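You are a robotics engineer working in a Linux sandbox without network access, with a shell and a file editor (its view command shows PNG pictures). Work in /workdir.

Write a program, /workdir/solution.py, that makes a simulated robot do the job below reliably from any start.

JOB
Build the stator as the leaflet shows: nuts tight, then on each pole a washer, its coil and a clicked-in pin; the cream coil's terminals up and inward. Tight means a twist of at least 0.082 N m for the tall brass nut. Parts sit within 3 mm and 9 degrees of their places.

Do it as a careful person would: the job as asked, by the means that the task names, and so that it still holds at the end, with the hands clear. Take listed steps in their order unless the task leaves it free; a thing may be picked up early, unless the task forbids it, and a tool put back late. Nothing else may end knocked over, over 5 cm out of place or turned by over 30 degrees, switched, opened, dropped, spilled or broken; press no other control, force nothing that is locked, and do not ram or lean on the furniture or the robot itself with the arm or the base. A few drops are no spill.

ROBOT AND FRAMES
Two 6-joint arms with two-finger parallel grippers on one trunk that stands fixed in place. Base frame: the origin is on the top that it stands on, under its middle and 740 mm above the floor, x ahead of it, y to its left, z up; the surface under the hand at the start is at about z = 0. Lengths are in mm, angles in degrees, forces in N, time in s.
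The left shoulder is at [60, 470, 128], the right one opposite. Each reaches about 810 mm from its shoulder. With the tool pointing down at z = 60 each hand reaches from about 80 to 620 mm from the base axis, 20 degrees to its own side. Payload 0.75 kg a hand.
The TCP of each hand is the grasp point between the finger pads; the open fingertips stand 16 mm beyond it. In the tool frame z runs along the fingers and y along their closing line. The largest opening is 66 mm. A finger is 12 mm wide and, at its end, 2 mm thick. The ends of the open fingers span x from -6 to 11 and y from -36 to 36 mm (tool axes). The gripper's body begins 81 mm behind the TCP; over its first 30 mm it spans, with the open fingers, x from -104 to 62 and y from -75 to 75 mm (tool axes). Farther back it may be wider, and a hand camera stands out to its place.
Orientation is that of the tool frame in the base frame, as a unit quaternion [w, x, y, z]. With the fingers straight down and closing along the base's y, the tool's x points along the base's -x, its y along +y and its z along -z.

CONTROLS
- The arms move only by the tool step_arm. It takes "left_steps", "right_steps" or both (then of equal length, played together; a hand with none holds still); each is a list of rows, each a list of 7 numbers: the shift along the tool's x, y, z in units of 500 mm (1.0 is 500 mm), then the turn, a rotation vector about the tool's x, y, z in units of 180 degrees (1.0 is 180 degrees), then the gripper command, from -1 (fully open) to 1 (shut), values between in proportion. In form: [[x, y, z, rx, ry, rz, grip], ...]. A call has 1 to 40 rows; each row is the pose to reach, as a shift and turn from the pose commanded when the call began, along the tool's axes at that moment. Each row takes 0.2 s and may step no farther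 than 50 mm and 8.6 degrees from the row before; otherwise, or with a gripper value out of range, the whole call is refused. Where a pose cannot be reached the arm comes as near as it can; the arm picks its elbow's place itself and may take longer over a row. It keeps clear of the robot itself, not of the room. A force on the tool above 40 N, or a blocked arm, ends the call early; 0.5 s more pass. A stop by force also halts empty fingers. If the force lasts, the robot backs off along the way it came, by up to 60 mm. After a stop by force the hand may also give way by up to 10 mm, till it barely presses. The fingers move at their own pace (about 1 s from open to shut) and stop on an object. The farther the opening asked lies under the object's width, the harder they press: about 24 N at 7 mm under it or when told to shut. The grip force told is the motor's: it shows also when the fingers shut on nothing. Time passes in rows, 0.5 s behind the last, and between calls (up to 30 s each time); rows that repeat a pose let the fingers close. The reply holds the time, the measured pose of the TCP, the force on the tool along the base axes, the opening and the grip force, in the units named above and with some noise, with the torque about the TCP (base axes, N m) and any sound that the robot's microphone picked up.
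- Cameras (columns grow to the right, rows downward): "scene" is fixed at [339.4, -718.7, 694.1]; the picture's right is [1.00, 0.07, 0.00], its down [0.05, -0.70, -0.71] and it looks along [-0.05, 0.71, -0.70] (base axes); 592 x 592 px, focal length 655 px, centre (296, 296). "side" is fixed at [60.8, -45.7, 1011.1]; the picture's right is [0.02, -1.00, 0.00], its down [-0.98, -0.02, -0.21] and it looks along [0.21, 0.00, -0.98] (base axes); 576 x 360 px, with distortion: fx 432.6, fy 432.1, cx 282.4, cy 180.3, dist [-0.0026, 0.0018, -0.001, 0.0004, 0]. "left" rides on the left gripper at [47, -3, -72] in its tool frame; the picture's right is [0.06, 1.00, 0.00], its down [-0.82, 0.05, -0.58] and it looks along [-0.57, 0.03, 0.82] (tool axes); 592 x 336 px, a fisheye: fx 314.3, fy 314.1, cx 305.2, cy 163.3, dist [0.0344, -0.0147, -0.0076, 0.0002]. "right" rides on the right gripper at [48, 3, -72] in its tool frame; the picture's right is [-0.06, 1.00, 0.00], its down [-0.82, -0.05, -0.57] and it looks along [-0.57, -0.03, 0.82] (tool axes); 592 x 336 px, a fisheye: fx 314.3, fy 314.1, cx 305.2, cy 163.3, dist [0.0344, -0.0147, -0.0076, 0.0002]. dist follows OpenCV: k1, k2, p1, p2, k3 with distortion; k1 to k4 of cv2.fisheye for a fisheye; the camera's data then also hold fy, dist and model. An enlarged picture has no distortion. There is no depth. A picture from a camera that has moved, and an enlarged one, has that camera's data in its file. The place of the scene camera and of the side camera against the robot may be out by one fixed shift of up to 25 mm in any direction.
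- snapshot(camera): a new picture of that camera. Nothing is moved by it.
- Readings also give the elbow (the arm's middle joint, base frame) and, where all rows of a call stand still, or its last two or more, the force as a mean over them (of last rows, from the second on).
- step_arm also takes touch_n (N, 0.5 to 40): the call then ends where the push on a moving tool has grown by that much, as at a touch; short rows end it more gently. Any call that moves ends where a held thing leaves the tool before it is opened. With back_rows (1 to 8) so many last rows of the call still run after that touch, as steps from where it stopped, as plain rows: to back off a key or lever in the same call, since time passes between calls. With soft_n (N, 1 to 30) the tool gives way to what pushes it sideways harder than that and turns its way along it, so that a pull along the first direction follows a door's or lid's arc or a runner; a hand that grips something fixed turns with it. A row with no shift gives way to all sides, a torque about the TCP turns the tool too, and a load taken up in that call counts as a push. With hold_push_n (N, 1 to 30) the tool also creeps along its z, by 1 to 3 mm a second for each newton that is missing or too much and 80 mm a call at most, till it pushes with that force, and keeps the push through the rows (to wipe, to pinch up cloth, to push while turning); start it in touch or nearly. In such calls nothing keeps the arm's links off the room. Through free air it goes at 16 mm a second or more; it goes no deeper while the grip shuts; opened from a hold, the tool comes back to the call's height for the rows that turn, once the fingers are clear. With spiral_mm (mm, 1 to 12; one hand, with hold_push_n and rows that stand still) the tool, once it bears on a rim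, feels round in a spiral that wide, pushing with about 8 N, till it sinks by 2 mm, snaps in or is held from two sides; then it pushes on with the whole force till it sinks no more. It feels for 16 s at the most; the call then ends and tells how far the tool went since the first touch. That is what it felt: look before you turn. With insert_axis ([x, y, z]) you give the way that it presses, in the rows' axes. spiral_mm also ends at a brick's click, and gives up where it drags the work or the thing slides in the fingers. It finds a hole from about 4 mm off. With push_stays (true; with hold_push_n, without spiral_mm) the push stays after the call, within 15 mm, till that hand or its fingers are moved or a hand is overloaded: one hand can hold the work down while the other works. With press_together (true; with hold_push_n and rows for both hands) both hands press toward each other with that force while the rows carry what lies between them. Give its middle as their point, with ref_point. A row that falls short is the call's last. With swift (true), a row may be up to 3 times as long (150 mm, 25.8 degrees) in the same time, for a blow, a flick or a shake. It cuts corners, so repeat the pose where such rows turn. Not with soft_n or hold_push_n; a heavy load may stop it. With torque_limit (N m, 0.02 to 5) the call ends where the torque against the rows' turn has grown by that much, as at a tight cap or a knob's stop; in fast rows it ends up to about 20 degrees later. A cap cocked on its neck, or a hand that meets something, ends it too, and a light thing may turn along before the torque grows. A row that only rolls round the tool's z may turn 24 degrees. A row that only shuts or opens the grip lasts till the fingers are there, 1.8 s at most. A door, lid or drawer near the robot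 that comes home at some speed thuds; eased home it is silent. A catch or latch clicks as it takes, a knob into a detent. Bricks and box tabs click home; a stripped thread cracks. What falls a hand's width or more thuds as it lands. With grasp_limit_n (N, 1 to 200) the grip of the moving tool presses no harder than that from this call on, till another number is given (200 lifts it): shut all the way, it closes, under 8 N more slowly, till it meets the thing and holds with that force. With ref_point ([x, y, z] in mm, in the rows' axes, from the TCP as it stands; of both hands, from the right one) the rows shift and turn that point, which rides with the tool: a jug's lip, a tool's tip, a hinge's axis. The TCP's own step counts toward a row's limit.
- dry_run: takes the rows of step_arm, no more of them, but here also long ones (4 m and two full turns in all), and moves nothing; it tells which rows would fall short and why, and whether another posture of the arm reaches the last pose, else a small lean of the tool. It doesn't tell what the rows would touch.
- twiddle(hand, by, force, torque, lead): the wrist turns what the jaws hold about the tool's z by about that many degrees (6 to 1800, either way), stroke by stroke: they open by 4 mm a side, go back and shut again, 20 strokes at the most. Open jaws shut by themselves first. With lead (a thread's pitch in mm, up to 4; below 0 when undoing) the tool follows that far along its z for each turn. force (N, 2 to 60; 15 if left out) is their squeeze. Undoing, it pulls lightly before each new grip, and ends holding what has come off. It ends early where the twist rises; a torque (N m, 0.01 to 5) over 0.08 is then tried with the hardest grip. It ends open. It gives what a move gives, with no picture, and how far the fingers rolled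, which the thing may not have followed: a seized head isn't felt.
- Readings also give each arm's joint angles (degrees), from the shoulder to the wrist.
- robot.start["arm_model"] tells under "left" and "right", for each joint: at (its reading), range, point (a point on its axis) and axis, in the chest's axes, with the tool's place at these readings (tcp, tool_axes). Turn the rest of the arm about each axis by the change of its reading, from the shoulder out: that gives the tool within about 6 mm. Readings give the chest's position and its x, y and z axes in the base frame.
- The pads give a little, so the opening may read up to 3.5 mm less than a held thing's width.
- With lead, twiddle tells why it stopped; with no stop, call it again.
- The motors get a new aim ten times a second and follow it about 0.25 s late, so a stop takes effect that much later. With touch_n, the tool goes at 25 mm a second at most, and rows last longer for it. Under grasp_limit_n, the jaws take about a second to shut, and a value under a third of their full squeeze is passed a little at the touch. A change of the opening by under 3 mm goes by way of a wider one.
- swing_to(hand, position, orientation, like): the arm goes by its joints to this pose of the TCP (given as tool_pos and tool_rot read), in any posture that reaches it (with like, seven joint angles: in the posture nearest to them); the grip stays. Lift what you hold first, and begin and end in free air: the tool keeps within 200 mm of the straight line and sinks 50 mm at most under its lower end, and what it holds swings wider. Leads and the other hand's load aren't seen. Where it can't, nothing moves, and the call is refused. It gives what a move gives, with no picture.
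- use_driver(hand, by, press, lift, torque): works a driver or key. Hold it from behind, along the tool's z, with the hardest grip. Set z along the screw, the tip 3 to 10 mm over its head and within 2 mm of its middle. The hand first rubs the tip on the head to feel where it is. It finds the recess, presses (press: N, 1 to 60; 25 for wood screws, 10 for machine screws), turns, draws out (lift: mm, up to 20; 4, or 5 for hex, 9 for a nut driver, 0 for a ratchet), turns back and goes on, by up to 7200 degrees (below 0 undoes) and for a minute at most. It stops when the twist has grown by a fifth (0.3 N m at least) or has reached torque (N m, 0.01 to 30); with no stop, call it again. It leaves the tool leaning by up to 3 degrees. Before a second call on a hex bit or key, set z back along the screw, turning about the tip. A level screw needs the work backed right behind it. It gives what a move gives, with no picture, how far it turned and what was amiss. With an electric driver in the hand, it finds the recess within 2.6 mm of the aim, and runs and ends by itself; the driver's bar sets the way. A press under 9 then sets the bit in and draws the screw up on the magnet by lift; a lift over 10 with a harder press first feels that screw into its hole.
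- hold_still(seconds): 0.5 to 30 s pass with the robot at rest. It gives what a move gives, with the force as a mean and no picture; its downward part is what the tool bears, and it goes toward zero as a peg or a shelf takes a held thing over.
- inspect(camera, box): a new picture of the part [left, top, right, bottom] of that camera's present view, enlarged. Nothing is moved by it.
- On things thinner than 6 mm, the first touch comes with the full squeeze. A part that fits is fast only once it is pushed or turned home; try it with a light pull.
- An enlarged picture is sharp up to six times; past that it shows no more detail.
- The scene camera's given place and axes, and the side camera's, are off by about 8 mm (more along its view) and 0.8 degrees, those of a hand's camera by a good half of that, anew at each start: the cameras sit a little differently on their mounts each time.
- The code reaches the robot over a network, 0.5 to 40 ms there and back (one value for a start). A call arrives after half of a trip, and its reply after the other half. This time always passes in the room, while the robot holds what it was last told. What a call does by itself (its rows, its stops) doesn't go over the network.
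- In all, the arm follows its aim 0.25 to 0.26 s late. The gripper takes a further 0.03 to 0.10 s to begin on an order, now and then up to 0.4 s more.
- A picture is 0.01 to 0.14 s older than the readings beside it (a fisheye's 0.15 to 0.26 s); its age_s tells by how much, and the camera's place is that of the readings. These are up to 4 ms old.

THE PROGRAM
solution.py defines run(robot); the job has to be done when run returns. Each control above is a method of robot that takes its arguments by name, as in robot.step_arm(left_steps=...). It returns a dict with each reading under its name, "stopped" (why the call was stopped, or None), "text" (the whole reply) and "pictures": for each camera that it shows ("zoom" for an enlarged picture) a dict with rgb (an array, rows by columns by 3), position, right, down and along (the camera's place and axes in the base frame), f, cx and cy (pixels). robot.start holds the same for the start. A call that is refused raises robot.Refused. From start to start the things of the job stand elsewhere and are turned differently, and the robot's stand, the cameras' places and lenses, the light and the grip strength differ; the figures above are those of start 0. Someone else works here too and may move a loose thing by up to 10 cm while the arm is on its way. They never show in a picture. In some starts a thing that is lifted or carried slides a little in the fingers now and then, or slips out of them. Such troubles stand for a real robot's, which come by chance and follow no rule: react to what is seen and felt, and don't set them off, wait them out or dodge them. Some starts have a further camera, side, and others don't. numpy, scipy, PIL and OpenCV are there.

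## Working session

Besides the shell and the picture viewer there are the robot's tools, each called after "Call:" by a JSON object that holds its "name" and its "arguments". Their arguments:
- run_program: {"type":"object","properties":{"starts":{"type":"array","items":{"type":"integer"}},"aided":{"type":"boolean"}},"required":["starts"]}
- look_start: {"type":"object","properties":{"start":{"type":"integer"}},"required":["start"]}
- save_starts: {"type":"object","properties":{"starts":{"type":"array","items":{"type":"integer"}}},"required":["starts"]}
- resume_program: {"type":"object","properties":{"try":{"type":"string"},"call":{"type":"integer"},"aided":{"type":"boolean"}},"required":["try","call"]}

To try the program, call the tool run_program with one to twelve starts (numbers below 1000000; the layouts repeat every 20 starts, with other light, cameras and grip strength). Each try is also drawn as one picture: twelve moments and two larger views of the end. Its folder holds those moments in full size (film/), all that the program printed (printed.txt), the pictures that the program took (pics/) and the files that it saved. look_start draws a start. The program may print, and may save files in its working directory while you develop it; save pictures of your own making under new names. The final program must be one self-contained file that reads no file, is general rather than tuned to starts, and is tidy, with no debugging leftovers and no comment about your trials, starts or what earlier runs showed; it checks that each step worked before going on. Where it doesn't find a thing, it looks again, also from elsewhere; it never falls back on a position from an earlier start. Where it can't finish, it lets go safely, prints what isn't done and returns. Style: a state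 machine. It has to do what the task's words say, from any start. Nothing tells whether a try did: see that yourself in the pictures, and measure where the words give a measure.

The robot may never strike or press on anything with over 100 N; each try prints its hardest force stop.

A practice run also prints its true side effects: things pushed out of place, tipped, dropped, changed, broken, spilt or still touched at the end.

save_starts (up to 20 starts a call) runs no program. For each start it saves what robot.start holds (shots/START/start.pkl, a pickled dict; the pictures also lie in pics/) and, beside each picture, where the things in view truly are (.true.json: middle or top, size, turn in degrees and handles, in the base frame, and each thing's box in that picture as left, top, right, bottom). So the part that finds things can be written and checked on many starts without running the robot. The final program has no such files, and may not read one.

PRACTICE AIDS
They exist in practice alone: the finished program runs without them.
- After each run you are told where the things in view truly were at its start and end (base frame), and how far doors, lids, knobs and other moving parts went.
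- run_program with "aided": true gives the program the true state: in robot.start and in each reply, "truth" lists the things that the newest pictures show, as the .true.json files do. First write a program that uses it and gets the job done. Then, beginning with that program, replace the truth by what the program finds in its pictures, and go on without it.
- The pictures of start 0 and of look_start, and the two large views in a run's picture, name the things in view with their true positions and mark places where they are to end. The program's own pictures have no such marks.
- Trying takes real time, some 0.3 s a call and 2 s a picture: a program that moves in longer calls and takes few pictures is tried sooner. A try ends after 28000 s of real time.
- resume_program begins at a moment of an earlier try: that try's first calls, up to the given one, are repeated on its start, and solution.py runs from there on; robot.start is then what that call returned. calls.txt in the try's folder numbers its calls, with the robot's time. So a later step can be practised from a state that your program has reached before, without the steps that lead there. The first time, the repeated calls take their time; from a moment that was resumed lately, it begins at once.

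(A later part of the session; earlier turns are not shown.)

Call:
{"name": "run_program", "arguments": {"starts": [10,11,12,13,14,15,16,17,18,19,2,5], "aided": true}}

```text
start 10: the program ran to its end; ended at 1818 s after 1122 calls; force stops 0; side effects: none; picture: runs/029_start10/film.png
truly, at the start (base frame, mm): five-pole core middle [58.0, 148.0, 6.0], turned 26.0 degrees; red pole washer middle [196.0, -156.0, 19.0], turned -113.0 degrees; cream source coil middle [396.0, 1.0, 18.0], turned 139.0 degrees; red pole washer middle [183.0, -186.0, 19.0], turned -113.0 degrees; copper lighting coil middle [128.0, -34.0, 15.0], turned 79.0 degrees; red pole washer middle [171.0, -215.0, 19.0], turned -113.0 degrees; green charging coil middle [216.0, 0.0, 15.0], turned -10.0 degrees; red pole washer middle [158.0, -245.0, 19.0], turned -113.0 degrees; green charging coil middle [386.0, 212.0, 15.0], turned -22.0 degrees; red pole washer middle [146.0, -274.0, 19.0], turned -113.0 degrees; copper lighting coil middle [181.0, -91.0, 15.0], turned -60.0 degrees; black pickup middle [55.0, -231.0, 14.0], turned 170.0 degrees; tall brass nut middle [193.0, -47.0, 6.0], turned -70.0 degrees; tall brass nut middle [431.0, -173.0, 6.0], turned 2.0 degrees; yellow locking pin middle [400.0, 76.0, 6.0], turned 125.0 degrees; yellow locking pin middle [425.0, 93.0, 11.0], turned -32.0 degrees
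truly, at the end (base frame, mm): five-pole core middle [295.0, 0.0, 48.0], turned -90.0 degrees; red pole washer middle [270.0, -1.0, 47.0], turned 180.0 degrees; cream source coil middle [261.0, -1.0, 51.0], turned 180.0 degrees; red pole washer middle [322.0, -17.0, 47.0], turned -37.0 degrees; copper lighting coil middle [287.0, 37.0, 47.0], turned 108.0 degrees; red pole washer middle [290.0, 27.0, 47.0], turned -72.0 degrees; green charging coil middle [329.0, -24.0, 47.0], turned 143.0 degrees; red pole washer middle [321.0, 17.0, 47.0], turned -144.0 degrees; green charging coil middle [330.0, 23.0, 47.0], turned -143.0 degrees; copper lighting coil middle [286.0, -37.0, 47.0], turned 72.0 degrees; black pickup middle [360.0, 0.0, 40.0], turned 90.0 degrees; tall brass nut middle [305.0, 20.0, 60.0], turned 91.0 degrees; tall brass nut middle [305.0, -21.0, 60.0], turned 6.0 degrees; yellow locking pin middle [281.0, 53.0, 54.0], turned -179.0 degrees; yellow locking pin middle [343.0, 32.0, 54.0], turned -86.0 degrees; yellow locking pin middle [243.0, 0.0, 54.0], turned -146.0 degrees
search pickup; search pickup; search pickup
The stator is built.

start 11: the program ran to its end; ended at 1546 s after 967 calls; force stops 0; side effects: none; picture: runs/029_start11/film.png
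truly, at the start (base frame, mm): five-pole core middle [292.0, 253.0, 6.0], turned -67.0 degrees; red pole washer middle [175.0, -220.0, 19.0], turned -74.0 degrees; cream source coil middle [202.0, -77.0, 18.0], turned 53.0 degrees; red pole washer middle [184.0, -251.0, 19.0], turned -74.0 degrees; copper lighting coil middle [294.0, 124.0, 15.0], turned 91.0 degrees; red pole washer middle [193.0, -282.0, 19.0], turned -74.0 degrees; green charging coil middle [168.0, -146.0, 15.0], turned -97.0 degrees; red pole washer middle [201.0, -312.0, 19.0], turned -74.0 degrees; green charging coil middle [146.0, 0.0, 15.0], turned -39.0 degrees; red pole washer middle [210.0, -343.0, 19.0], turned -74.0 degrees; copper lighting coil middle [221.0, 96.0, 15.0], turned 4.0 degrees; black pickup middle [407.0, -51.0, 14.0], turned -18.0 degrees; tall brass nut middle [93.0, -63.0, 6.0], turned -50.0 degrees; tall brass nut middle [101.0, -276.0, 6.0], turned 38.0 degrees; yellow locking pin middle [541.0, -371.0, 11.0], turned -96.0 degrees; yellow locking pin middle [401.0, -356.0, 11.0], turned -67.0 degrees
truly, at the end (base frame, mm): five-pole core middle [294.0, -50.0, 48.0], turned -90.0 degrees; red pole washer middle [290.0, -78.0, 47.0], turned -108.0 degrees; cream source coil middle [260.0, -50.0, 51.0], turned 180.0 degrees; red pole washer middle [269.0, -51.0, 47.0], turned 180.0 degrees; copper lighting coil middle [287.0, -13.0, 47.0], turned 108.0 degrees; red pole washer middle [290.0, -23.0, 47.0], turned 108.0 degrees; green charging coil middle [330.0, -73.0, 47.0], turned -36.0 degrees; red pole washer middle [321.0, -33.0, 47.0], turned -144.0 degrees; green charging coil middle [329.0, -27.0, 47.0], turned -144.0 degrees; red pole washer middle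 [322.0, -67.0, 47.0], turned 144.0 degrees; copper lighting coil middle [286.0, -88.0, 47.0], turned 72.0 degrees; black pickup middle [360.0, -50.0, 40.0], turned 91.0 degrees; tall brass nut middle [305.0, -71.0, 60.0], turned 2.0 degrees; tall brass nut middle [305.0, -30.0, 60.0], turned 83.0 degrees; yellow locking pin middle [281.0, -103.0, 54.0], turned -168.0 degrees; yellow locking pin middle [343.0, -18.0, 54.0], turned 160.0 degrees
search cream
The stator is built.

start 12: the program ran to its end; ended at 1927 s after 1184 calls; force stops 0; side effects: none; picture: runs/029_start12/film.png
truly, at the start (base frame, mm): five-pole core middle [431.0, 292.0, 6.0], turned -167.0 degrees; red pole washer middle [192.0, -144.0, 19.0], turned -92.0 degrees; cream source coil middle [431.0, 184.0, 18.0], turned 49.0 degrees; red pole washer middle [190.0, -176.0, 19.0], turned -92.0 degrees; copper lighting coil middle [134.0, 60.0, 15.0], turned -58.0 degrees; red pole washer middle [189.0, -208.0, 19.0], turned -92.0 degrees; green charging coil middle [261.0, 133.0, 15.0], turned -78.0 degrees; red pole washer middle [188.0, -240.0, 19.0], turned -92.0 degrees; green charging coil middle [248.0, 230.0, 15.0], turned 63.0 degrees; red pole washer middle [186.0, -272.0, 19.0], turned -92.0 degrees; copper lighting coil middle [236.0, 46.0, 15.0], turned -127.0 degrees; black pickup middle [443.0, -137.0, 14.0], turned 149.0 degrees; tall brass nut middle [274.0, -148.0, 6.0], turned 35.0 degrees; tall brass nut middle [559.0, -245.0, 6.0], turned -75.0 degrees; yellow locking pin middle [273.0, -316.0, 11.0], turned 76.0 degrees; yellow locking pin middle [446.0, 64.0, 11.0], turned -60.0 degrees
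truly, at the end (base frame, mm): five-pole core middle [344.0, 0.0, 48.0], turned -90.0 degrees; red pole washer middle [339.0, 27.0, 47.0], turned -72.0 degrees; cream source coil middle [310.0, 0.0, 51.0], turned -180.0 degrees; red pole washer middle [319.0, 0.0, 47.0], turned -180.0 degrees; copper lighting coil middle [335.0, 37.0, 47.0], turned -72.0 degrees; red pole washer middle [339.0, -28.0, 47.0], turned -108.0 degrees; green charging coil middle [379.0, -23.0, 47.0], turned -37.0 degrees; red pole washer middle [372.0, -16.0, 47.0], turned -36.0 degrees; green charging coil middle [380.0, 23.0, 47.0], turned 36.0 degrees; red pole washer middle [372.0, 17.0, 47.0], turned -144.0 degrees; copper lighting coil middle [336.0, -37.0, 47.0], turned -108.0 degrees; black pickup middle [410.0, 0.0, 40.0], turned 92.0 degrees; tall brass nut middle [355.0, 20.0, 60.0], turned 88.0 degrees; tall brass nut middle [355.0, -21.0, 60.0], turned -61.0 degrees; yellow locking pin middle [331.0, -53.0, 54.0], turned 98.0 degrees; yellow locking pin middle [393.0, 33.0, 54.0], turned -11.0 degrees
search nut; search nut; search nut; search washer; search pin
The stator is built.

start 13: the program ran to its end; ended at 590 s after 236 calls; force stops 0; side effects: none; picture: runs/029_start13/film.png
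truly, at the start (base frame, mm): five-pole core middle [348.0, 294.0, 6.0], turned 52.0 degrees; red pole washer middle [246.0, -187.0, 19.0], turned -101.0 degrees; cream source coil middle [134.0, 174.0, 18.0], turned -138.0 degrees; red pole washer middle [240.0, -218.0, 19.0], turned -101.0 degrees; copper lighting coil middle [188.0, 0.0, 15.0], turned -72.0 degrees; red pole washer middle [234.0, -250.0, 19.0], turned -101.0 degrees; green charging coil middle [374.0, 157.0, 15.0], turned -133.0 degrees; red pole washer middle [228.0, -281.0, 19.0], turned -101.0 degrees; green charging coil middle [421.0, 72.0, 15.0], turned 127.0 degrees; red pole washer middle [221.0, -313.0, 19.0], turned -101.0 degrees; copper lighting coil middle [268.0, 167.0, 15.0], turned -2.0 degrees; black pickup middle [116.0, -134.0, 14.0], turned 178.0 degrees; tall brass nut middle [435.0, -276.0, 6.0], turned -12.0 degrees; tall brass nut middle [450.0, -350.0, 6.0], turned 124.0 degrees; yellow locking pin middle [322.0, 137.0, 11.0], turned 4.0 degrees; yellow locking pin middle [446.0, -1.0, 11.0], turned -8.0 degrees
truly, at the end (base frame, mm): five-pole core middle [148.0, 77.0, 21.0], turned -90.0 degrees; red pole washer middle [246.0, -187.0, 19.0], turned -101.0 degrees; cream source coil middle [134.0, 174.0, 18.0], turned -138.0 degrees; red pole washer middle [240.0, -218.0, 19.0], turned -101.0 degrees; copper lighting coil middle [122.0, 16.0, 16.0], turned -102.0 degrees; red pole washer middle [234.0, -250.0, 19.0], turned -101.0 degrees; green charging coil middle [369.0, 151.0, 15.0], turned -152.0 degrees; red pole washer middle [228.0, -281.0, 19.0], turned -101.0 degrees; green charging coil middle [421.0, 72.0, 15.0], turned 127.0 degrees; red pole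 washer middle [221.0, -313.0, 19.0], turned -101.0 degrees; copper lighting coil middle [268.0, 167.0, 15.0], turned -2.0 degrees; black pickup middle [116.0, -134.0, 14.0], turned 178.0 degrees; tall brass nut middle [435.0, -276.0, 6.0], turned -12.0 degrees; tall brass nut middle [450.0, -350.0, 6.0], turned 124.0 degrees; yellow locking pin middle [322.0, 137.0, 11.0], turned 4.0 degrees; yellow locking pin middle [446.0, -1.0, 11.0], turned -8.0 degrees
search core; search core; search core
Not done: core, nut, nut, washer, washer, washer, washer, washer, cream coil, copper coil, copper coil, green coil, green coil, pin, pin, pin, pin, pin, pickup (a core was not found).

start 14: the program ran to its end; ended at 1834 s after 1119 calls; force stops 0; side effects: none; picture: runs/029_start14/film.png
truly, at the start (base frame, mm): five-pole core middle [301.0, 172.0, 6.0], turned -4.0 degrees; red pole washer middle [246.0, -212.0, 19.0], turned -87.0 degrees; cream source coil middle [170.0, -18.0, 18.0], turned 100.0 degrees; red pole washer middle [248.0, -243.0, 19.0], turned -87.0 degrees; copper lighting coil middle [408.0, -8.0, 15.0], turned -141.0 degrees; red pole washer middle [250.0, -275.0, 19.0], turned -87.0 degrees; green charging coil middle [186.0, 55.0, 15.0], turned 95.0 degrees; red pole washer middle [252.0, -307.0, 19.0], turned -87.0 degrees; green charging coil middle [45.0, 180.0, 15.0], turned -39.0 degrees; red pole washer middle [253.0, -339.0, 19.0], turned -87.0 degrees; copper lighting coil middle [428.0, -82.0, 15.0], turned 80.0 degrees; black pickup middle [166.0, -194.0, 14.0], turned 24.0 degrees; tall brass nut middle [444.0, 108.0, 6.0], turned 179.0 degrees; tall brass nut middle [440.0, -183.0, 6.0], turned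 -63.0 degrees; yellow locking pin middle [433.0, -151.0, 11.0], turned 9.0 degrees; yellow locking pin middle [242.0, 63.0, 11.0], turned 44.0 degrees
truly, at the end (base frame, mm): five-pole core middle [295.0, -100.0, 48.0], turned -89.0 degrees; red pole washer middle [288.0, -73.0, 47.0], turned -71.0 degrees; cream source coil middle [260.0, -100.0, 51.0], turned -179.0 degrees; red pole washer middle [322.0, -117.0, 47.0], turned -35.0 degrees; copper lighting coil middle [287.0, -137.0, 47.0], turned -108.0 degrees; red pole washer middle [290.0, -128.0, 47.0], turned 72.0 degrees; green charging coil middle [330.0, -123.0, 47.0], turned 145.0 degrees; red pole washer middle [269.0, -100.0, 47.0], turned -179.0 degrees; green charging coil middle [330.0, -77.0, 47.0], turned 37.0 degrees; red pole washer middle [322.0, -83.0, 47.0], turned -143.0 degrees; copper lighting coil middle [285.0, -63.0, 47.0], turned -71.0 degrees; black pickup middle [360.0, -100.0, 40.0], turned -90.0 degrees; tall brass nut middle [305.0, -80.0, 60.0], turned -163.0 degrees; tall brass nut middle [305.0, -121.0, 60.0], turned -60.0 degrees; yellow locking pin middle [243.0, -101.0, 54.0], turned 95.0 degrees; yellow locking pin middle [281.0, -47.0, 54.0], turned -71.0 degrees
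search nut
The stator is built.

start 15: the program ran to its end; ended at 1645 s after 960 calls; force stops 0; side effects: none; picture: runs/029_start15/film.png
truly, at the start (base frame, mm): five-pole core middle [398.0, 273.0, 6.0], turned 171.0 degrees; red pole washer middle [241.0, -149.0, 19.0], turned -95.0 degrees; cream source coil middle [67.0, -120.0, 18.0], turned -142.0 degrees; red pole washer middle [238.0, -181.0, 19.0], turned -95.0 degrees; copper lighting coil middle [151.0, -2.0, 15.0], turned -62.0 degrees; red pole washer middle [235.0, -213.0, 19.0], turned -95.0 degrees; green charging coil middle [137.0, -83.0, 15.0], turned 153.0 degrees; red pole washer middle [232.0, -245.0, 19.0], turned -95.0 degrees; green charging coil middle [162.0, 241.0, 15.0], turned 2.0 degrees; red pole washer middle [229.0, -277.0, 19.0], turned -95.0 degrees; copper lighting coil middle [258.0, 310.0, 15.0], turned 81.0 degrees; black pickup middle [223.0, -91.0, 14.0], turned -172.0 degrees; tall brass nut middle [164.0, -210.0, 6.0], turned -144.0 degrees; tall brass nut middle [488.0, -355.0, 6.0], turned -106.0 degrees; yellow locking pin middle [377.0, 121.0, 11.0], turned -44.0 degrees; yellow locking pin middle [217.0, 103.0, 11.0], turned -163.0 degrees
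truly, at the end (base frame, mm): five-pole core middle [294.0, 0.0, 48.0], turned -90.0 degrees; red pole washer middle [289.0, 27.0, 47.0], turned -72.0 degrees; cream source coil middle [260.0, 0.0, 51.0], turned -179.0 degrees; red pole washer middle [321.0, 18.0, 47.0], turned -144.0 degrees; copper lighting coil middle [286.0, -37.0, 47.0], turned -107.0 degrees; red pole washer middle [322.0, -16.0, 47.0], turned -36.0 degrees; green charging coil middle [329.0, -23.0, 47.0], turned -36.0 degrees; red pole washer middle [288.0, -27.0, 47.0], turned -108.0 degrees; green charging coil middle [330.0, 23.0, 47.0], turned 36.0 degrees; red pole washer middle [269.0, 0.0, 47.0], turned -179.0 degrees; copper lighting coil middle [286.0, 38.0, 47.0], turned 108.0 degrees; black pickup middle [360.0, 0.0, 40.0], turned -90.0 degrees; tall brass nut middle [305.0, -21.0, 60.0], turned -116.0 degrees; tall brass nut middle [305.0, 20.0, 60.0], turned -154.0 degrees; yellow locking pin middle [343.0, 33.0, 54.0], turned 81.0 degrees; yellow locking pin middle [343.0, -32.0, 54.0], turned -88.0 degrees

The stator is built.

start 16: the program ran to its end; ended at 1488 s after 891 calls; force stops 0; side effects: none; picture: runs/029_start16/film.png
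truly, at the start (base frame, mm): five-pole core middle [410.0, 202.0, 6.0], turned 107.0 degrees; red pole washer middle [231.0, -265.0, 19.0], turned -103.0 degrees; cream source coil middle [156.0, 198.0, 18.0], turned 40.0 degrees; red pole washer middle [224.0, -296.0, 19.0], turned -103.0 degrees; copper lighting coil middle [420.0, -49.0, 15.0], turned 83.0 degrees; red pole washer middle [217.0, -327.0, 19.0], turned -103.0 degrees; green charging coil middle [121.0, -104.0, 15.0], turned -19.0 degrees; red pole washer middle [209.0, -359.0, 19.0], turned -103.0 degrees; green charging coil middle [431.0, -138.0, 15.0], turned 84.0 degrees; red pole washer middle [202.0, -390.0, 19.0], turned -103.0 degrees; copper lighting coil middle [268.0, 63.0, 15.0], turned 51.0 degrees; black pickup middle [407.0, -246.0, 14.0], turned 137.0 degrees; tall brass nut middle [185.0, -36.0, 6.0], turned -110.0 degrees; tall brass nut middle [399.0, -99.0, 6.0], turned -143.0 degrees; yellow locking pin middle [426.0, 37.0, 11.0], turned -54.0 degrees; yellow locking pin middle [345.0, -209.0, 11.0], turned 121.0 degrees
truly, at the end (base frame, mm): five-pole core middle [295.0, -100.0, 48.0], turned -91.0 degrees; red pole washer middle [321.0, -118.0, 47.0], turned -37.0 degrees; cream source coil middle [260.0, -100.0, 51.0], turned 179.0 degrees; red pole washer middle [289.0, -127.0, 47.0], turned -109.0 degrees; copper lighting coil middle [285.0, -136.0, 47.0], turned 71.0 degrees; red pole washer middle [289.0, -72.0, 47.0], turned 106.0 degrees; green charging coil middle [329.0, -124.0, 47.0], turned 143.0 degrees; red pole washer middle [323.0, -84.0, 47.0], turned 35.0 degrees; green charging coil middle [331.0, -78.0, 47.0], turned -145.0 degrees; red pole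 washer middle [269.0, -99.0, 47.0], turned -1.0 degrees; copper lighting coil middle [286.0, -62.0, 47.0], turned -74.0 degrees; black pickup middle [407.0, -246.0, 14.0], turned 137.0 degrees; tall brass nut middle [305.0, -121.0, 60.0], turned 65.0 degrees; tall brass nut middle [305.0, -80.0, 60.0], turned -100.0 degrees; yellow locking pin middle [282.0, -47.0, 55.0], turned -10.0 degrees; yellow locking pin middle [280.0, -152.0, 54.0], turned 101.0 degrees
search cream; search pin; search pin; search pin; search pin; search pin
Not done: pin, pickup (no grip reaches the pin).

start 17: the program ran to its end; ended at 1735 s after 1073 calls; force stops 0; side effects: none; picture: runs/029_start17/film.png
truly, at the start (base frame, mm): five-pole core middle [434.0, 213.0, 6.0], turned 106.0 degrees; red pole washer middle [251.0, -231.0, 19.0], turned -91.0 degrees; cream source coil middle [299.0, 110.0, 18.0], turned -86.0 degrees; red pole washer middle [250.0, -263.0, 19.0], turned -91.0 degrees; copper lighting coil middle [445.0, 77.0, 15.0], turned -85.0 degrees; red pole washer middle [250.0, -295.0, 19.0], turned -91.0 degrees; green charging coil middle [212.0, 213.0, 15.0], turned -138.0 degrees; red pole washer middle [249.0, -327.0, 19.0], turned -91.0 degrees; green charging coil middle [224.0, -93.0, 15.0], turned 150.0 degrees; red pole washer middle [249.0, -359.0, 19.0], turned -91.0 degrees; copper lighting coil middle [439.0, 0.0, 15.0], turned 165.0 degrees; black pickup middle [429.0, -337.0, 14.0], turned 131.0 degrees; tall brass nut middle [121.0, -279.0, 6.0], turned -165.0 degrees; tall brass nut middle [351.0, 105.0, 6.0], turned 70.0 degrees; yellow locking pin middle [187.0, -140.0, 11.0], turned 87.0 degrees; yellow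 locking pin middle [252.0, 71.0, 11.0], turned 34.0 degrees
truly, at the end (base frame, mm): five-pole core middle [345.0, -50.0, 48.0], turned -90.0 degrees; red pole washer middle [338.0, -23.0, 47.0], turned -72.0 degrees; cream source coil middle [310.0, -49.0, 51.0], turned 179.0 degrees; red pole washer middle [372.0, -34.0, 47.0], turned -144.0 degrees; copper lighting coil middle [336.0, -13.0, 47.0], turned -72.0 degrees; red pole washer middle [371.0, -67.0, 47.0], turned -36.0 degrees; green charging coil middle [379.0, -73.0, 47.0], turned -36.0 degrees; red pole washer middle [319.0, -49.0, 47.0], turned -1.0 degrees; green charging coil middle [380.0, -27.0, 47.0], turned -144.0 degrees; red pole washer middle [340.0, -77.0, 47.0], turned -108.0 degrees; copper lighting coil middle [335.0, -87.0, 47.0], turned -109.0 degrees; black pickup middle [410.0, -51.0, 40.0], turned 90.0 degrees; tall brass nut middle [355.0, -71.0, 60.0], turned -118.0 degrees; tall brass nut middle [355.0, -30.0, 60.0], turned -93.0 degrees; yellow locking pin middle [393.0, -17.0, 54.0], turned 30.0 degrees; yellow locking pin middle [331.0, 3.0, 54.0], turned 75.0 degrees

The stator is built.

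start 18: the program ran to its end; ended at 1556 s after 952 calls; force stops 0; side effects: none; picture: runs/029_start18/film.png
truly, at the start (base frame, mm): five-pole core middle [370.0, 247.0, 6.0], turned -83.0 degrees; red pole washer middle [224.0, -198.0, 19.0], turned -95.0 degrees; cream source coil middle [203.0, 111.0, 18.0], turned -171.0 degrees; red pole washer middle [221.0, -230.0, 19.0], turned -95.0 degrees; copper lighting coil middle [100.0, 179.0, 15.0], turned -179.0 degrees; red pole washer middle [219.0, -262.0, 19.0], turned -95.0 degrees; green charging coil middle [209.0, 304.0, 15.0], turned -162.0 degrees; red pole washer middle [216.0, -294.0, 19.0], turned -95.0 degrees; green charging coil middle [381.0, -124.0, 15.0], turned 19.0 degrees; red pole washer middle [213.0, -325.0, 19.0], turned -95.0 degrees; copper lighting coil middle [263.0, 316.0, 15.0], turned -58.0 degrees; black pickup middle [428.0, -125.0, 14.0], turned 71.0 degrees; tall brass nut middle [383.0, 59.0, 6.0], turned 52.0 degrees; tall brass nut middle [445.0, 32.0, 6.0], turned 108.0 degrees; yellow locking pin middle [449.0, -76.0, 11.0], turned 4.0 degrees; yellow locking pin middle [251.0, 119.0, 11.0], turned 64.0 degrees
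truly, at the end (base frame, mm): five-pole core middle [294.0, 0.0, 48.0], turned -90.0 degrees; red pole washer middle [289.0, 27.0, 47.0], turned -72.0 degrees; cream source coil middle [260.0, 0.0, 51.0], turned 179.0 degrees; red pole washer middle [290.0, -28.0, 47.0], turned -108.0 degrees; copper lighting coil middle [286.0, -38.0, 47.0], turned 72.0 degrees; red pole washer middle [321.0, -17.0, 47.0], turned 144.0 degrees; green charging coil middle [330.0, 22.0, 47.0], turned 36.0 degrees; red pole washer middle [269.0, -1.0, 47.0], turned -1.0 degrees; green charging coil middle [329.0, -24.0, 47.0], turned 144.0 degrees; red pole washer middle [322.0, 16.0, 47.0], turned -144.0 degrees; copper lighting coil middle [286.0, 37.0, 47.0], turned -72.0 degrees; black pickup middle [360.0, 0.0, 40.0], turned -90.0 degrees; tall brass nut middle [305.0, 20.0, 60.0], turned 88.0 degrees; tall brass nut middle [305.0, -20.0, 60.0], turned 78.0 degrees; yellow locking pin middle [343.0, -33.0, 54.0], turned 93.0 degrees; yellow locking pin middle [281.0, 53.0, 54.0], turned 14.0 degrees

The stator is built.

start 19: the program ran to its end; ended at 1636 s after 976 calls; force stops 0; side effects: none; picture: runs/029_start19/film.png
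truly, at the start (base frame, mm): five-pole core middle [369.0, 208.0, 6.0], turned -46.0 degrees; red pole washer middle [279.0, -220.0, 19.0], turned -81.0 degrees; cream source coil middle [217.0, -65.0, 18.0], turned -81.0 degrees; red pole washer middle [284.0, -251.0, 19.0], turned -81.0 degrees; copper lighting coil middle [166.0, -13.0, 15.0], turned -35.0 degrees; red pole washer middle [289.0, -283.0, 19.0], turned -81.0 degrees; green charging coil middle [129.0, 237.0, 15.0], turned 105.0 degrees; red pole washer middle [294.0, -314.0, 19.0], turned -81.0 degrees; green charging coil middle [276.0, 62.0, 15.0], turned 56.0 degrees; red pole washer middle [299.0, -346.0, 19.0], turned -81.0 degrees; copper lighting coil middle [89.0, 24.0, 15.0], turned 10.0 degrees; black pickup middle [162.0, -201.0, 14.0], turned -102.0 degrees; tall brass nut middle [263.0, -24.0, 6.0], turned 82.0 degrees; tall brass nut middle [501.0, -24.0, 6.0], turned 41.0 degrees; yellow locking pin middle [470.0, -34.0, 11.0], turned 18.0 degrees; yellow locking pin middle [167.0, -131.0, 11.0], turned 74.0 degrees
truly, at the end (base frame, mm): five-pole core middle [344.0, -50.0, 48.0], turned -90.0 degrees; red pole washer middle [372.0, -34.0, 47.0], turned -144.0 degrees; cream source coil middle [310.0, -51.0, 51.0], turned -180.0 degrees; red pole washer middle [338.0, -77.0, 47.0], turned -108.0 degrees; copper lighting coil middle [335.0, -87.0, 47.0], turned 72.0 degrees; red pole washer middle [371.0, -67.0, 47.0], turned 144.0 degrees; green charging coil middle [380.0, -28.0, 47.0], turned 36.0 degrees; red pole washer middle [319.0, -50.0, 47.0], turned 0.0 degrees; green charging coil middle [379.0, -73.0, 47.0], turned 144.0 degrees; red pole washer middle [339.0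, -22.0, 47.0], turned 108.0 degrees; copper lighting coil middle [336.0, -12.0, 47.0], turned 108.0 degrees; black pickup middle [410.0, -50.0, 40.0], turned 90.0 degrees; tall brass nut middle [355.0, -71.0, 60.0], turned 63.0 degrees; tall brass nut middle [355.0, -30.0, 60.0], turned -31.0 degrees; yellow locking pin middle [393.0, -83.0, 54.0], turned 120.0 degrees; yellow locking pin middle [331.0, -103.0, 54.0], turned -7.0 degrees
search pickup
The stator is built.

start 2: the program ran to its end; ended at 1645 s after 999 calls; force stops 0; side effects: none; picture: runs/029_start2/film.png
truly, at the start (base frame, mm): five-pole core middle [379.0, 125.0, 6.0], turned -96.0 degrees; red pole washer middle [230.0, -245.0, 19.0], turned -104.0 degrees; cream source coil middle [400.0, -99.0, 18.0], turned -7.0 degrees; red pole washer middle [222.0, -276.0, 19.0], turned -104.0 degrees; copper lighting coil middle [382.0, 273.0, 15.0], turned 167.0 degrees; red pole washer middle [215.0, -307.0, 19.0], turned -104.0 degrees; green charging coil middle [226.0, 83.0, 15.0], turned -13.0 degrees; red pole washer middle [207.0, -338.0, 19.0], turned -104.0 degrees; green charging coil middle [186.0, 18.0, 15.0], turned 91.0 degrees; red pole washer middle [199.0, -370.0, 19.0], turned -104.0 degrees; copper lighting coil middle [266.0, 150.0, 15.0], turned -91.0 degrees; black pickup middle [160.0, -174.0, 14.0], turned -72.0 degrees; tall brass nut middle [435.0, -214.0, 6.0], turned 124.0 degrees; tall brass nut middle [317.0, -414.0, 6.0], turned -93.0 degrees; yellow locking pin middle [94.0, -236.0, 11.0], turned -107.0 degrees; yellow locking pin middle [193.0, -88.0, 11.0], turned -163.0 degrees
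truly, at the end (base frame, mm): five-pole core middle [295.0, -50.0, 48.0], turned -90.0 degrees; red pole washer middle [322.0, -34.0, 47.0], turned -144.0 degrees; cream source coil middle [260.0, -49.0, 51.0], turned 179.0 degrees; red pole washer middle [289.0, -23.0, 47.0], turned 108.0 degrees; copper lighting coil middle [287.0, -13.0, 47.0], turned 108.0 degrees; red pole washer middle [288.0, -77.0, 47.0], turned -108.0 degrees; green charging coil middle [329.0, -27.0, 47.0], turned -144.0 degrees; red pole washer middle [322.0, -67.0, 47.0], turned -36.0 degrees; green charging coil middle [330.0, -74.0, 47.0], turned 145.0 degrees; red pole washer middle [269.0, -50.0, 47.0], turned 0.0 degrees; copper lighting coil middle [286.0, -87.0, 47.0], turned -108.0 degrees; black pickup middle [360.0, -50.0, 40.0], turned -90.0 degrees; tall brass nut middle [305.0, -71.0, 60.0], turned 138.0 degrees; tall brass nut middle [305.0, -30.0, 60.0], turned 100.0 degrees; yellow locking pin middle [281.0, -103.0, 54.0], turned -8.0 degrees; yellow locking pin middle [343.0, -83.0, 54.0], turned 38.0 degrees

The stator is built.

start 5: the program ran to its end; ended at 1838 s after 1137 calls; force stops 0; side effects: none; picture: runs/029_start5/film.png
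truly, at the start (base frame, mm): five-pole core middle [424.0, 246.0, 6.0], turned -9.0 degrees; red pole washer middle [242.0, 9.0, 19.0], turned -87.0 degrees; cream source coil middle [221.0, 183.0, 18.0], turned -100.0 degrees; red pole washer middle [243.0, -23.0, 19.0], turned -87.0 degrees; copper lighting coil middle [156.0, 201.0, 15.0], turned -44.0 degrees; red pole washer middle [245.0, -55.0, 19.0], turned -87.0 degrees; green charging coil middle [160.0, -6.0, 15.0], turned -16.0 degrees; red pole washer middle [246.0, -87.0, 19.0], turned -87.0 degrees; green charging coil middle [60.0, 270.0, 15.0], turned 41.0 degrees; red pole washer middle [248.0, -119.0, 19.0], turned -87.0 degrees; copper lighting coil middle [289.0, 175.0, 15.0], turned 132.0 degrees; black pickup middle [165.0, -81.0, 14.0], turned 124.0 degrees; tall brass nut middle [499.0, 80.0, 6.0], turned -165.0 degrees; tall brass nut middle [400.0, -290.0, 6.0], turned 42.0 degrees; yellow locking pin middle [449.0, -205.0, 11.0], turned 17.0 degrees; yellow locking pin middle [444.0, -126.0, 11.0], turned -67.0 degrees
truly, at the end (base frame, mm): five-pole core middle [345.0, 50.0, 48.0], turned -90.0 degrees; red pole washer middle [371.0, 67.0, 47.0], turned -144.0 degrees; cream source coil middle [310.0, 49.0, 51.0], turned -180.0 degrees; red pole washer middle [319.0, 49.0, 47.0], turned 0.0 degrees; copper lighting coil middle [336.0, 13.0, 47.0], turned 72.0 degrees; red pole washer middle [371.0, 33.0, 47.0], turned -36.0 degrees; green charging coil middle [380.0, 27.0, 47.0], turned 145.0 degrees; red pole washer middle [339.0, 77.0, 47.0], turned -72.0 degrees; green charging coil middle [379.0, 73.0, 47.0], turned -144.0 degrees; red pole washer middle [339.0, 23.0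, 47.0], turned -108.0 degrees; copper lighting coil middle [336.0, 87.0, 47.0], turned 108.0 degrees; black pickup middle [410.0, 50.0, 40.0], turned 91.0 degrees; tall brass nut middle [355.0, 70.0, 60.0], turned 47.0 degrees; tall brass nut middle [355.0, 29.0, 60.0], turned 77.0 degrees; yellow locking pin middle [293.0, 50.0, 54.0], turned -89.0 degrees; yellow locking pin middle [331.0, 103.0, 54.0], turned -13.0 degrees
search nut; search pin
The stator is built.
```

```bash
cd /workdir; python3 dev/sum.py 029; sed -n '/PLAN/,$p' runs/029_start13/log.txt | cut -c1-200 | head -70
```

```text
2  cor#53L nut#82R+R+R+R nut#268R+R+R+R was#457R+R was#497R+R was#539R+R was#576R+R was#615R+R cre#657R+R cop#693L cop#725R gre#753R gre#779L pin#807R pin#835R pin#861Rf pin#887L?e+L pin#935Rs+Rf?b pic#964Rf END #999 t1645 rss278  cpu139
5  cor#59Lfm nut#105R?e[S#108]+R+L+L nut#258L+L+L was#408R+L was#448L+L was#488L+L+L was#536L+L was#576L+L+L+L+L cre#662L cop#691L cop#719L gre#746L gre#773L pin#801R pin#831R! pin#865R+L?b+L?b?b+L+L pin#976Rs pin#980R+R?e[S#994] pin#1000Rs+L pin#1050Rs+L+L pic#1098Lf END #1137 t1838 rss289  cpu165
10 [S#55] cor#57L nut#84R+L+L nut#242Rf+R+R+R+R was#483Rmm+R was#531R+R was#572R+L was#622R+L was#665R+L cre#707L cop#734R cop#762L gre#795L gre#832R pin#865R pin#893R pin#924L!f pin#964R! pin#1004Ls+L pic#1061R?e[S#1064]+R?e[S#1070]+R?b! END #1122 t1818 rss297  cpu167
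11  cor#54Lf nut#85R+R+R nut#236R+R+R was#391R+R was#431R+R was#473R+R+L was#525R+R was#575R+R cre#621R?e[S#623]+R cop#654Lm cop#694R gre#722R gre#751L pin#782Rf pin#816R pin#842R pin#868R!f pin#904R pic#937R END #967 t1546 rss279  cpu115
12  cor#57Lfm nut#99L?e nut#101R+R+R nut#260L?e+L?e[S#273]+L?e[S#277]+L?e[S#289]+R!m+L+L+L was#531R+R+R was#587R+R was#632R+R was#670R+L[S#711] was#714R+L cre#759L cop#793L cop#820R gre#850L gre#880Rm pin#921Rf pin#946Rf pin#979R!+R pin#1036L?e[S#1040]+Ls+L! pin#1080Ls+L+L pic#1156R?bf END #1184 t1927 rss290  cpu162
13  cor#58L?l+L?e[S#81]+L?e[S#91][S#161] END #236 t590 rss290 a core was not found cpu65
14  cor#53Ls+Rf nut#95R+R+R+R nut#270Lf?o?o?o[S#306]+R+R+R+R+R+R was#558R+R was#595R+R was#634R+R was#671R+R was#709R+R cre#745R cop#770R cop#797R gre#825R gre#854Ls+Rm pin#921R pin#945R pin#973Rf pin#997Lf pin#1027Ls+L+R pic#1081R! END #1119 t1834 rss280  cpu148
15  cor#55Lf nut#87Rf+R+R nut#232R+L+L was#391R+R was#433R+R was#473R+R+L+R was#530Rm+L was#585R?l+L cre#629R cop#656L cop#686R gre#713L gre#740R pin#772R pin#804L pin#835Ls pin#837Rf pin#866Ls+L pin#898Ls+L pic#927R?bf END #960 t1645 rss284  cpu145
16  cor#56Ls+R nut#102R+R+R nut#248R+R+R was#396R+R was#437R+R was#478R+R was#516R+R was#557R+R cre#593L?e[S#596]+L cop#623R cop#652L gre#680R gre#712R pin#738R pin#765Rf pin#790R pin#817L?bf pin#844Rf?o?o?o[S#880][S#882][S#884][S#886][S#888] END #891 t1488 rss287 no grip reaches the pin cpu112
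17  cor#53Ls+Rfm nut#109R+R+R nut#263L+R+R was#416R+R+R was#465R+R was#515R+R was#552R+R was#591R+R+R+R+R+R cre#684L cop#717L cop#744R! gre#784R gre#812Ls+R pin#864R+R pin#914R pin#941Rs+R pin#973Rs+R pin#1008Ls+L pic#1041R END #1073 t1735 rss272  cpu158
18  cor#55L nut#85L+L+L nut#240L+R+R was#396R+R was#437R+L was#480R+R was#522R+L was#562R+L+L cre#625L cop#651L cop#679L gre#705Lm gre#746R pin#773L pin#805R pin#833R pin#855Lf pin#883R! pic#922R?b END #952 t1556 rss287  cpu122
19 [S#53] cor#96L nut#126R+R+R nut#275R+R+R was#424R+R+R was#471R+R was#509R+R was#547R+R was#595R+R cre#634R cop#659R cop#687L gre#721R gre#752Ls+R pin#806R pin#833R pin#865R pin#890Rf?b pin#919Rs+R pic#950R?b END #976 t1636 rss284  cpu175
#58 t132 cpu58 PLAN 
#58 t132 cpu59 FETCH core left (346,302) seat0 lean1 try1 miss0
   examine v60 q0.87 n700/5 [-1.2   4.63  0.46  1.01 -0.05  0.06] z 7.3
   settle True 1 [ 0.23 -0.58 -0.82  0.56  0.1  -0.51]
#67 t176 cpu59 CARRY core left (344,298) seat0 lean0 try1 miss0
   load v69 q0.20 n512/2 [0. 0. 0. 0. 0. 0.] w 29.0
#69 t185 cpu60 SET_DOWN 
   load v71 q0.94 n368/2 [12.28  0.1  -2.62 -0.1  -6.63 -0.04] w 18.8
   settle True 3 [-0.36  3.05 -0.9   0.34  0.05 -0.06]
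#79 t202 cpu60 PLAN 
#79 t202 cpu60 FETCH core left (150,82) seat0 lean8 try2 miss0
   examine v81 q0.22 n700/2 None None
#81 t204 cpu61 SEARCH 
   discover core [83]  MISSING
   discover core [85]  MISSING
   discover core [87]  MISSING
   discover core [89] (149,80,7|1.0 q0.51) 
#89 t219 cpu65 PLAN 
#89 t219 cpu65 FETCH core left (149,80) seat0 lean5 try3 miss0
   examine v91 q0.24 n700/2 None None
#91 t225 cpu66 SEARCH 
   discover core [93]  MISSING
   discover core [95]  MISSING
   discover core [97]  MISSING
   discover core [99]  MISSING
   discover core [101]  MISSING
   discover core [105]  MISSING
   discover core [108]  MISSING
   discover core [111]  MISSING
   discover core [114]  MISSING
   discover core [116]  MISSING
   discover core [119]  MISSING
   discover core [122]  MISSING
   discover core [125]  MISSING
   discover core [127]  MISSING
   discover core [129]  MISSING
   discover core [132]  MISSING
   discover core [134]  MISSING
   discover core [137]  MISSING
   discover core [140]  MISSING
   discover core [143]  MISSING
   discover core [146]  MISSING
   discover core [148]  MISSING
   discover core [151]  MISSING
   discover core [154]  MISSING
   discover core [157]  MISSING
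   discover core [159]  MISSING
   discover core [161]  MISSING
#161 t402 cpu92 PLAN 
#161 t402 cpu92 SEARCH 
   discover core [163]  MISSING
   discover core [166]  MISSING
   discover core [168]  MISSING
   discover core [170]  MISSING
   discover core [172]  MISSING
   discover core [175]  MISSING
   discover core [178]  MISSING
   discover core [181]  MISSING
   discover core [183]  MISSING
   discover core [185]  MISSING
   discover core [188]  MISSING
   discover core [190]  MISSING
   discover core [193]  MISSING
   discover core [196]  MISSING
   discover core [199]  MISSING
   discover core [201]  MISSING
   discover core [204]  MISSING
   discover core [207]  MISSING
   discover core [210]  MISSING
   discover core [213]  MISSING
```

```bash
cd /workdir; sed -n '/^6[0-9] /p;/^7[0-9] /p' runs/029_start13/trace.txt | cut -c1-170; cat dev/mont.py; python3 dev/mont.py /tmp/m.png 3 500 runs/029_start13/v0060.jpg runs/029_start13/v0069.jpg runs/029_start13/v0071.jpg runs/029_start13/v0081.jpg runs/029_start13/v0085.jpg runs/029_start13/v0089.jpg
```

```text
61 167.0 step_arm l 2 [330.6 268.2  48. ] F [ 0.1 -0.1 -1.3] M -0.01 w 29.0 J6 104.6  
62 168.3 step_arm l 4 [330.6 263.7  42.3] F [-1.2  1.9 -0.3] M -0.03 w 29.0 J6 104.5  
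63 170.5 step_arm l 7 [332.3 264.6  16.5] F [-0.5 -0.2  2.9] M 0.02 w 28.7 J6 103.9  
64 171.8 step_arm l 4 [331.9 265.   17.2] F [ 1.6 -1.3 -1.1] M 0.02 w 29.0 J6 103.6  
65 172.5 step_arm l 1 [332.4 264.7  17.2] F [ 2.1 -1.5  0.7] M -0.03 w 29.0 J6 103.6  
66 174.1 step_arm l 2 [332.3 264.5  17.2] F [-1.4  0.2 -0.6] M 0.06 w 18.8 J6 103.5  
67 176.4 step_arm l 9 [333.1 263.1  52.3] F [ 1.8 -1.5 -4.7] M 0.03 w 18.8 J6 104.1  
68 184.8 step_arm l 39 [299.7  36.8 128.7] F [5.  0.9 3.8] M 0.25 w 29.0 J6 -11.4  
70 189.6 step_arm l 18 [140.5 109.8  54.6] F [ 1.6 -2.4 -2.1] M 0.03 w 18.8 J6 2.2  
72 192.4 step_arm l 8 [139.9 122.1  26.5] F [ 0.7 -1.  -2. ] M 0.11 w 18.8 J6 3.9  
73 193.7 step_arm l 4 [137.3 125.6  22.1] F [ 1.   3.7 -2.7] M 0.12 w 18.8 J6 3.7  
74 195.1 step_arm l 4 [137.  123.6  21.8] F [-0.3  2.7 -2.4] M 0.06 w 18.8 J6 3.7  
75 196.4 step_arm l 4 [136.9 123.4  21.3] F [ 0.4  0.1 -2.6] M 0.0 w 18.8 J6 3.7  
76 198.0 step_arm l 5 [136.5 124.1  20.8] F [-0.2  1.6 -0.6] M 0.1 w 18.8 J6 3.8  
77 198.8 step_arm l 1 [136.5 124.   20.8] F [ 0.6 -0.3  0.3] M -0.02 w 18.8 J6 3.8  
78 199.9 step_arm l 2 [136.7 124.1  20.8] F [0.9 0.7 0.1] M 0.01 w 23.8 J6 3.8  
79 202.0 step_arm l 8 [135.4 122.7  54.8] F [-0.6 -2.2 -0.3] M -0.01 w 23.8 J6 3.4  
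import sys,cv2,numpy as np,os
def mont(files,out,cols=3,size=None,labels=True):
    ims=[]
    for f in files:
        im=cv2.imread(f) if isinstance(f,str) else f
        if im is None: continue
        if size: im=cv2.resize(im,(size,int(im.shape[0]*size/im.shape[1])),interpolation=cv2.INTER_AREA)
        if labels and isinstance(f,str): cv2.putText(im,os.path.basename(f)[:-4],(4,18),0,0.6,(0,255,255),2)
        ims.append(im)
    h=max(i.shape[0] for i in ims);w=max(i.shape[1] for i in ims)
    M=np.zeros((h*((len(ims)+cols-1)//cols),w*min(cols,len(ims)),3),np.uint8)
    for k,i in enumerate(ims): M[k//cols*h:k//cols*h+i.shape[0],k%cols*w:k%cols*w+i.shape[1]]=i
    cv2.imwrite(out,M)
if __name__=='__main__':
    mont(sys.argv[4:],sys.argv[1],int(sys.argv[2]),int(sys.argv[3]) or None)
```

View /tmp/m.png

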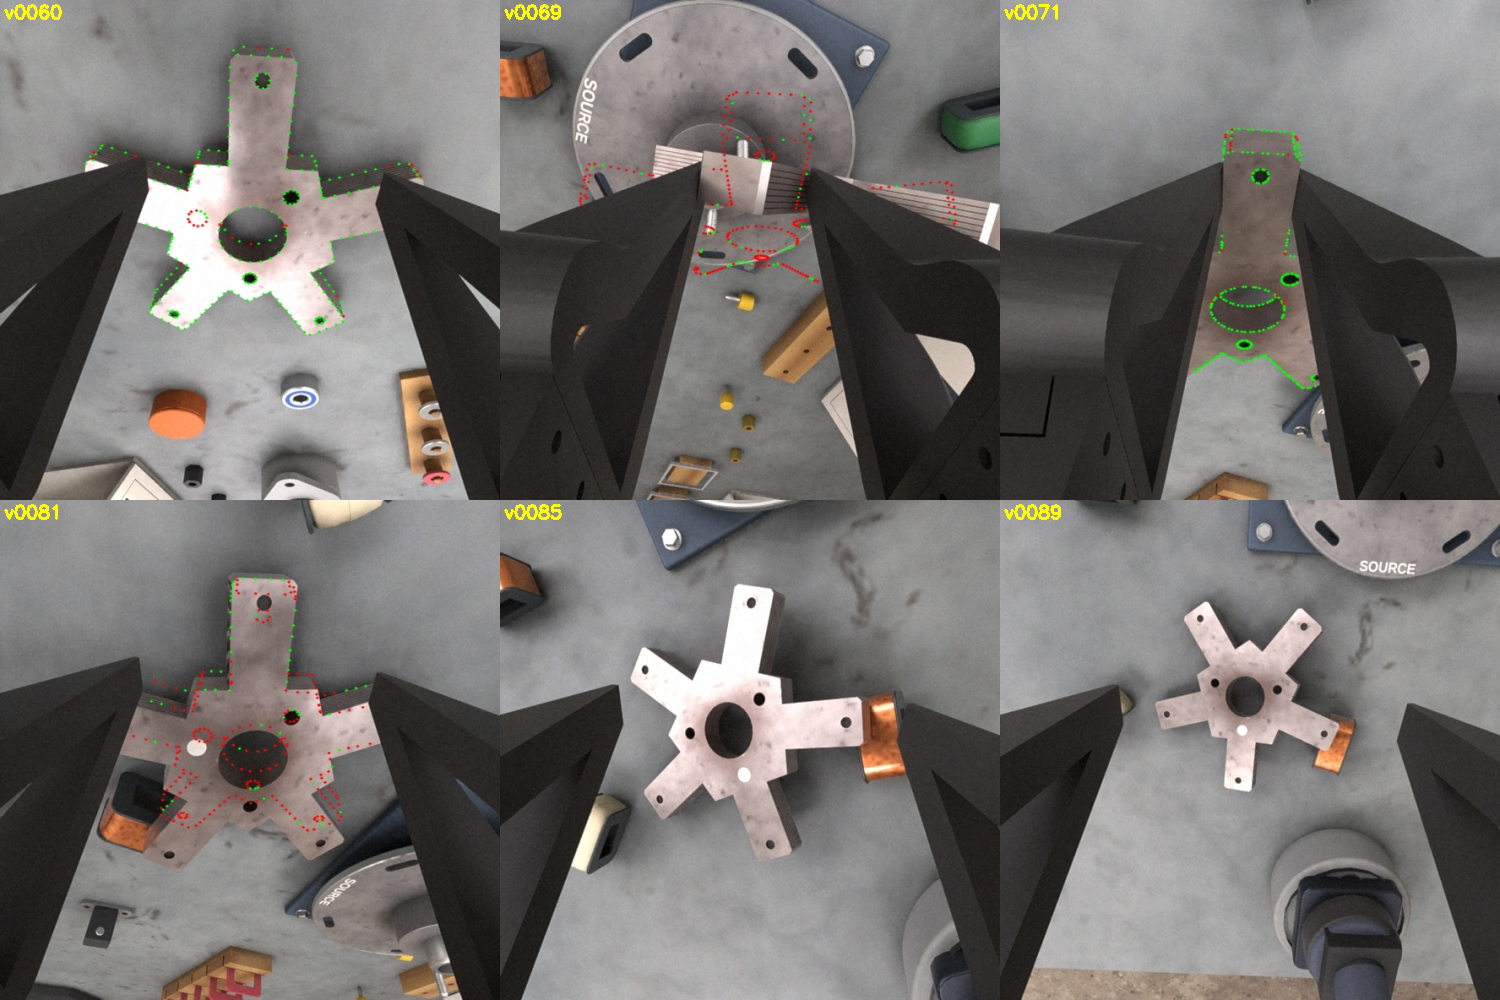

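```bash
cd /workdir; ls runs/029_start13/film/ runs/029_start13 | head -30 | tr '\n' ' '; sed -n '60,72p' runs/029_start13/calls.txt | cut -c1-300; for s in 2 5 10 11 12 13 14 15 16 17 18 19; do echo $s $(grep -A3 'CARRY core' runs/029_start$s/log.txt | grep load | head -2 | cut -c4-80); done
```

```text
runs/029_start13: c0000_calibrate.ck c0027_survey.ck c0058_fetch.ck c0058_plan.ck c0067_bring.ck c0069_set_down.ck c0079_fetch.ck c0079_plan.ck c0081_search.ck c0089_fetch.ck c0089_plan.ck c0091_search.ck c0161_plan.ck c0161_search.ck calls.txt film film.png log.txt pics printed.txt solution.py trace.txt v0005.jpg v0005.pkl v0008.jpg v0008.pkl v0010.jpg v0010.pkl v0012.jpg 60 165.1 s inspect
61 167.0 s step_arm
62 168.3 s step_arm
63 170.5 s step_arm
64 171.8 s step_arm
65 172.5 s step_arm
66 174.1 s step_arm
67 176.4 s step_arm
68 184.8 s step_arm
69 184.8 s inspect
70 189.6 s step_arm
71 189.6 s inspect
72 192.4 s step_arm
2 load v64 q0.89 n395/1 [-0.15 0.02 -0.37 -0.06 -0.36 -0.06] w 18.9 load v66 q0.91 n395/1 [-0.01 -0.02 0.02 -0.01 -0.05 -0.02] w 18.9
5 load v72 q0.91 n405/1 [ 0.63 -0.05 -0.01 0.18 0.04 0.56] w 18.7 load v74 q0.90 n408/1 [ 0.01 -0. 0.01 0.03 -0.04 0.03] w 18.7
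10 load v69 q0.92 n386/1 [ 0.04 0.1 -0.14 0.14 -0.08 -0.37] w 18.5 load v71 q0.95 n385/1 [-0.03 -0. -0.01 -0.07 -0.01 0.02] w 18.5
11 load v69 q0.91 n385/1 [-0.11 0.66 -0.21 0.32 -0.29 0.31] w 18.7 load v71 q0.90 n384/1 [-0.02 0.02 -0.01 -0.05 0.01 0.03] w 18.7
12 load v67 q0.92 n388/1 [ 0.12 0.07 -0.12 0.12 -0.35 0. ] w 18.7 load v69 q0.94 n388/1 [ 0.02 -0.01 -0.02 -0.03 -0.03 -0.02] w 18.7
13 load v69 q0.20 n512/2 [0. 0. 0. 0. 0. 0.] w 29.0 load v71 q0.94 n368/2 [12.28 0.1 -2.62 -0.1 -6.63 -0.04] w 18.8
14 load v84 q0.91 n365/1 [-0.01 0.33 -0.33 0.09 -1.46 -0.06] w 18.7 load v86 q0.90 n366/1 [ 0.02 0.02 -0.02 -0. 0. 0. ] w 18.7
15 load v68 q0.86 n394/1 [ 0.02 -0.21 -0.31 0.17 -0.11 0.38] w 18.7 load v70 q0.88 n394/1 [ 0.02 -0.01 -0.02 -0.08 0.01 0.02] w 18.7
16 load v86 q0.88 n352/1 [ 0.01 0.07 0.24 0.24 -0.4 0.61] w 18.8 load v88 q0.92 n352/1 [ 0.03 -0.01 -0.03 0. -0. -0.01] w 18.8
17 load v85 q0.96 n314/1 [ 0.18 -0.13 -0.26 -0.26 0.15 -0.47] w 18.8 load v87 q0.93 n313/1 [ 0.01 -0.02 0.04 -0.03 -0.05 -0.02] w 18.8
18 load v68 q0.92 n395/1 [ 0.17 0.43 -0.2 0.35 -0.48 0.64] w 18.8 load v70 q0.90 n396/1 [ 0.01 -0. -0.03 0. -0.01 -0. ] w 18.8
19 load v110 q0.94 n369/1 [ 1.27 -0.12 -0.52 0.13 -5.86 -0.48] w 18.8 load v112 q0.94 n365/1 [ 0.22 -0. -0.11 0.01 -1.28 -0.04] w 18.8
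```

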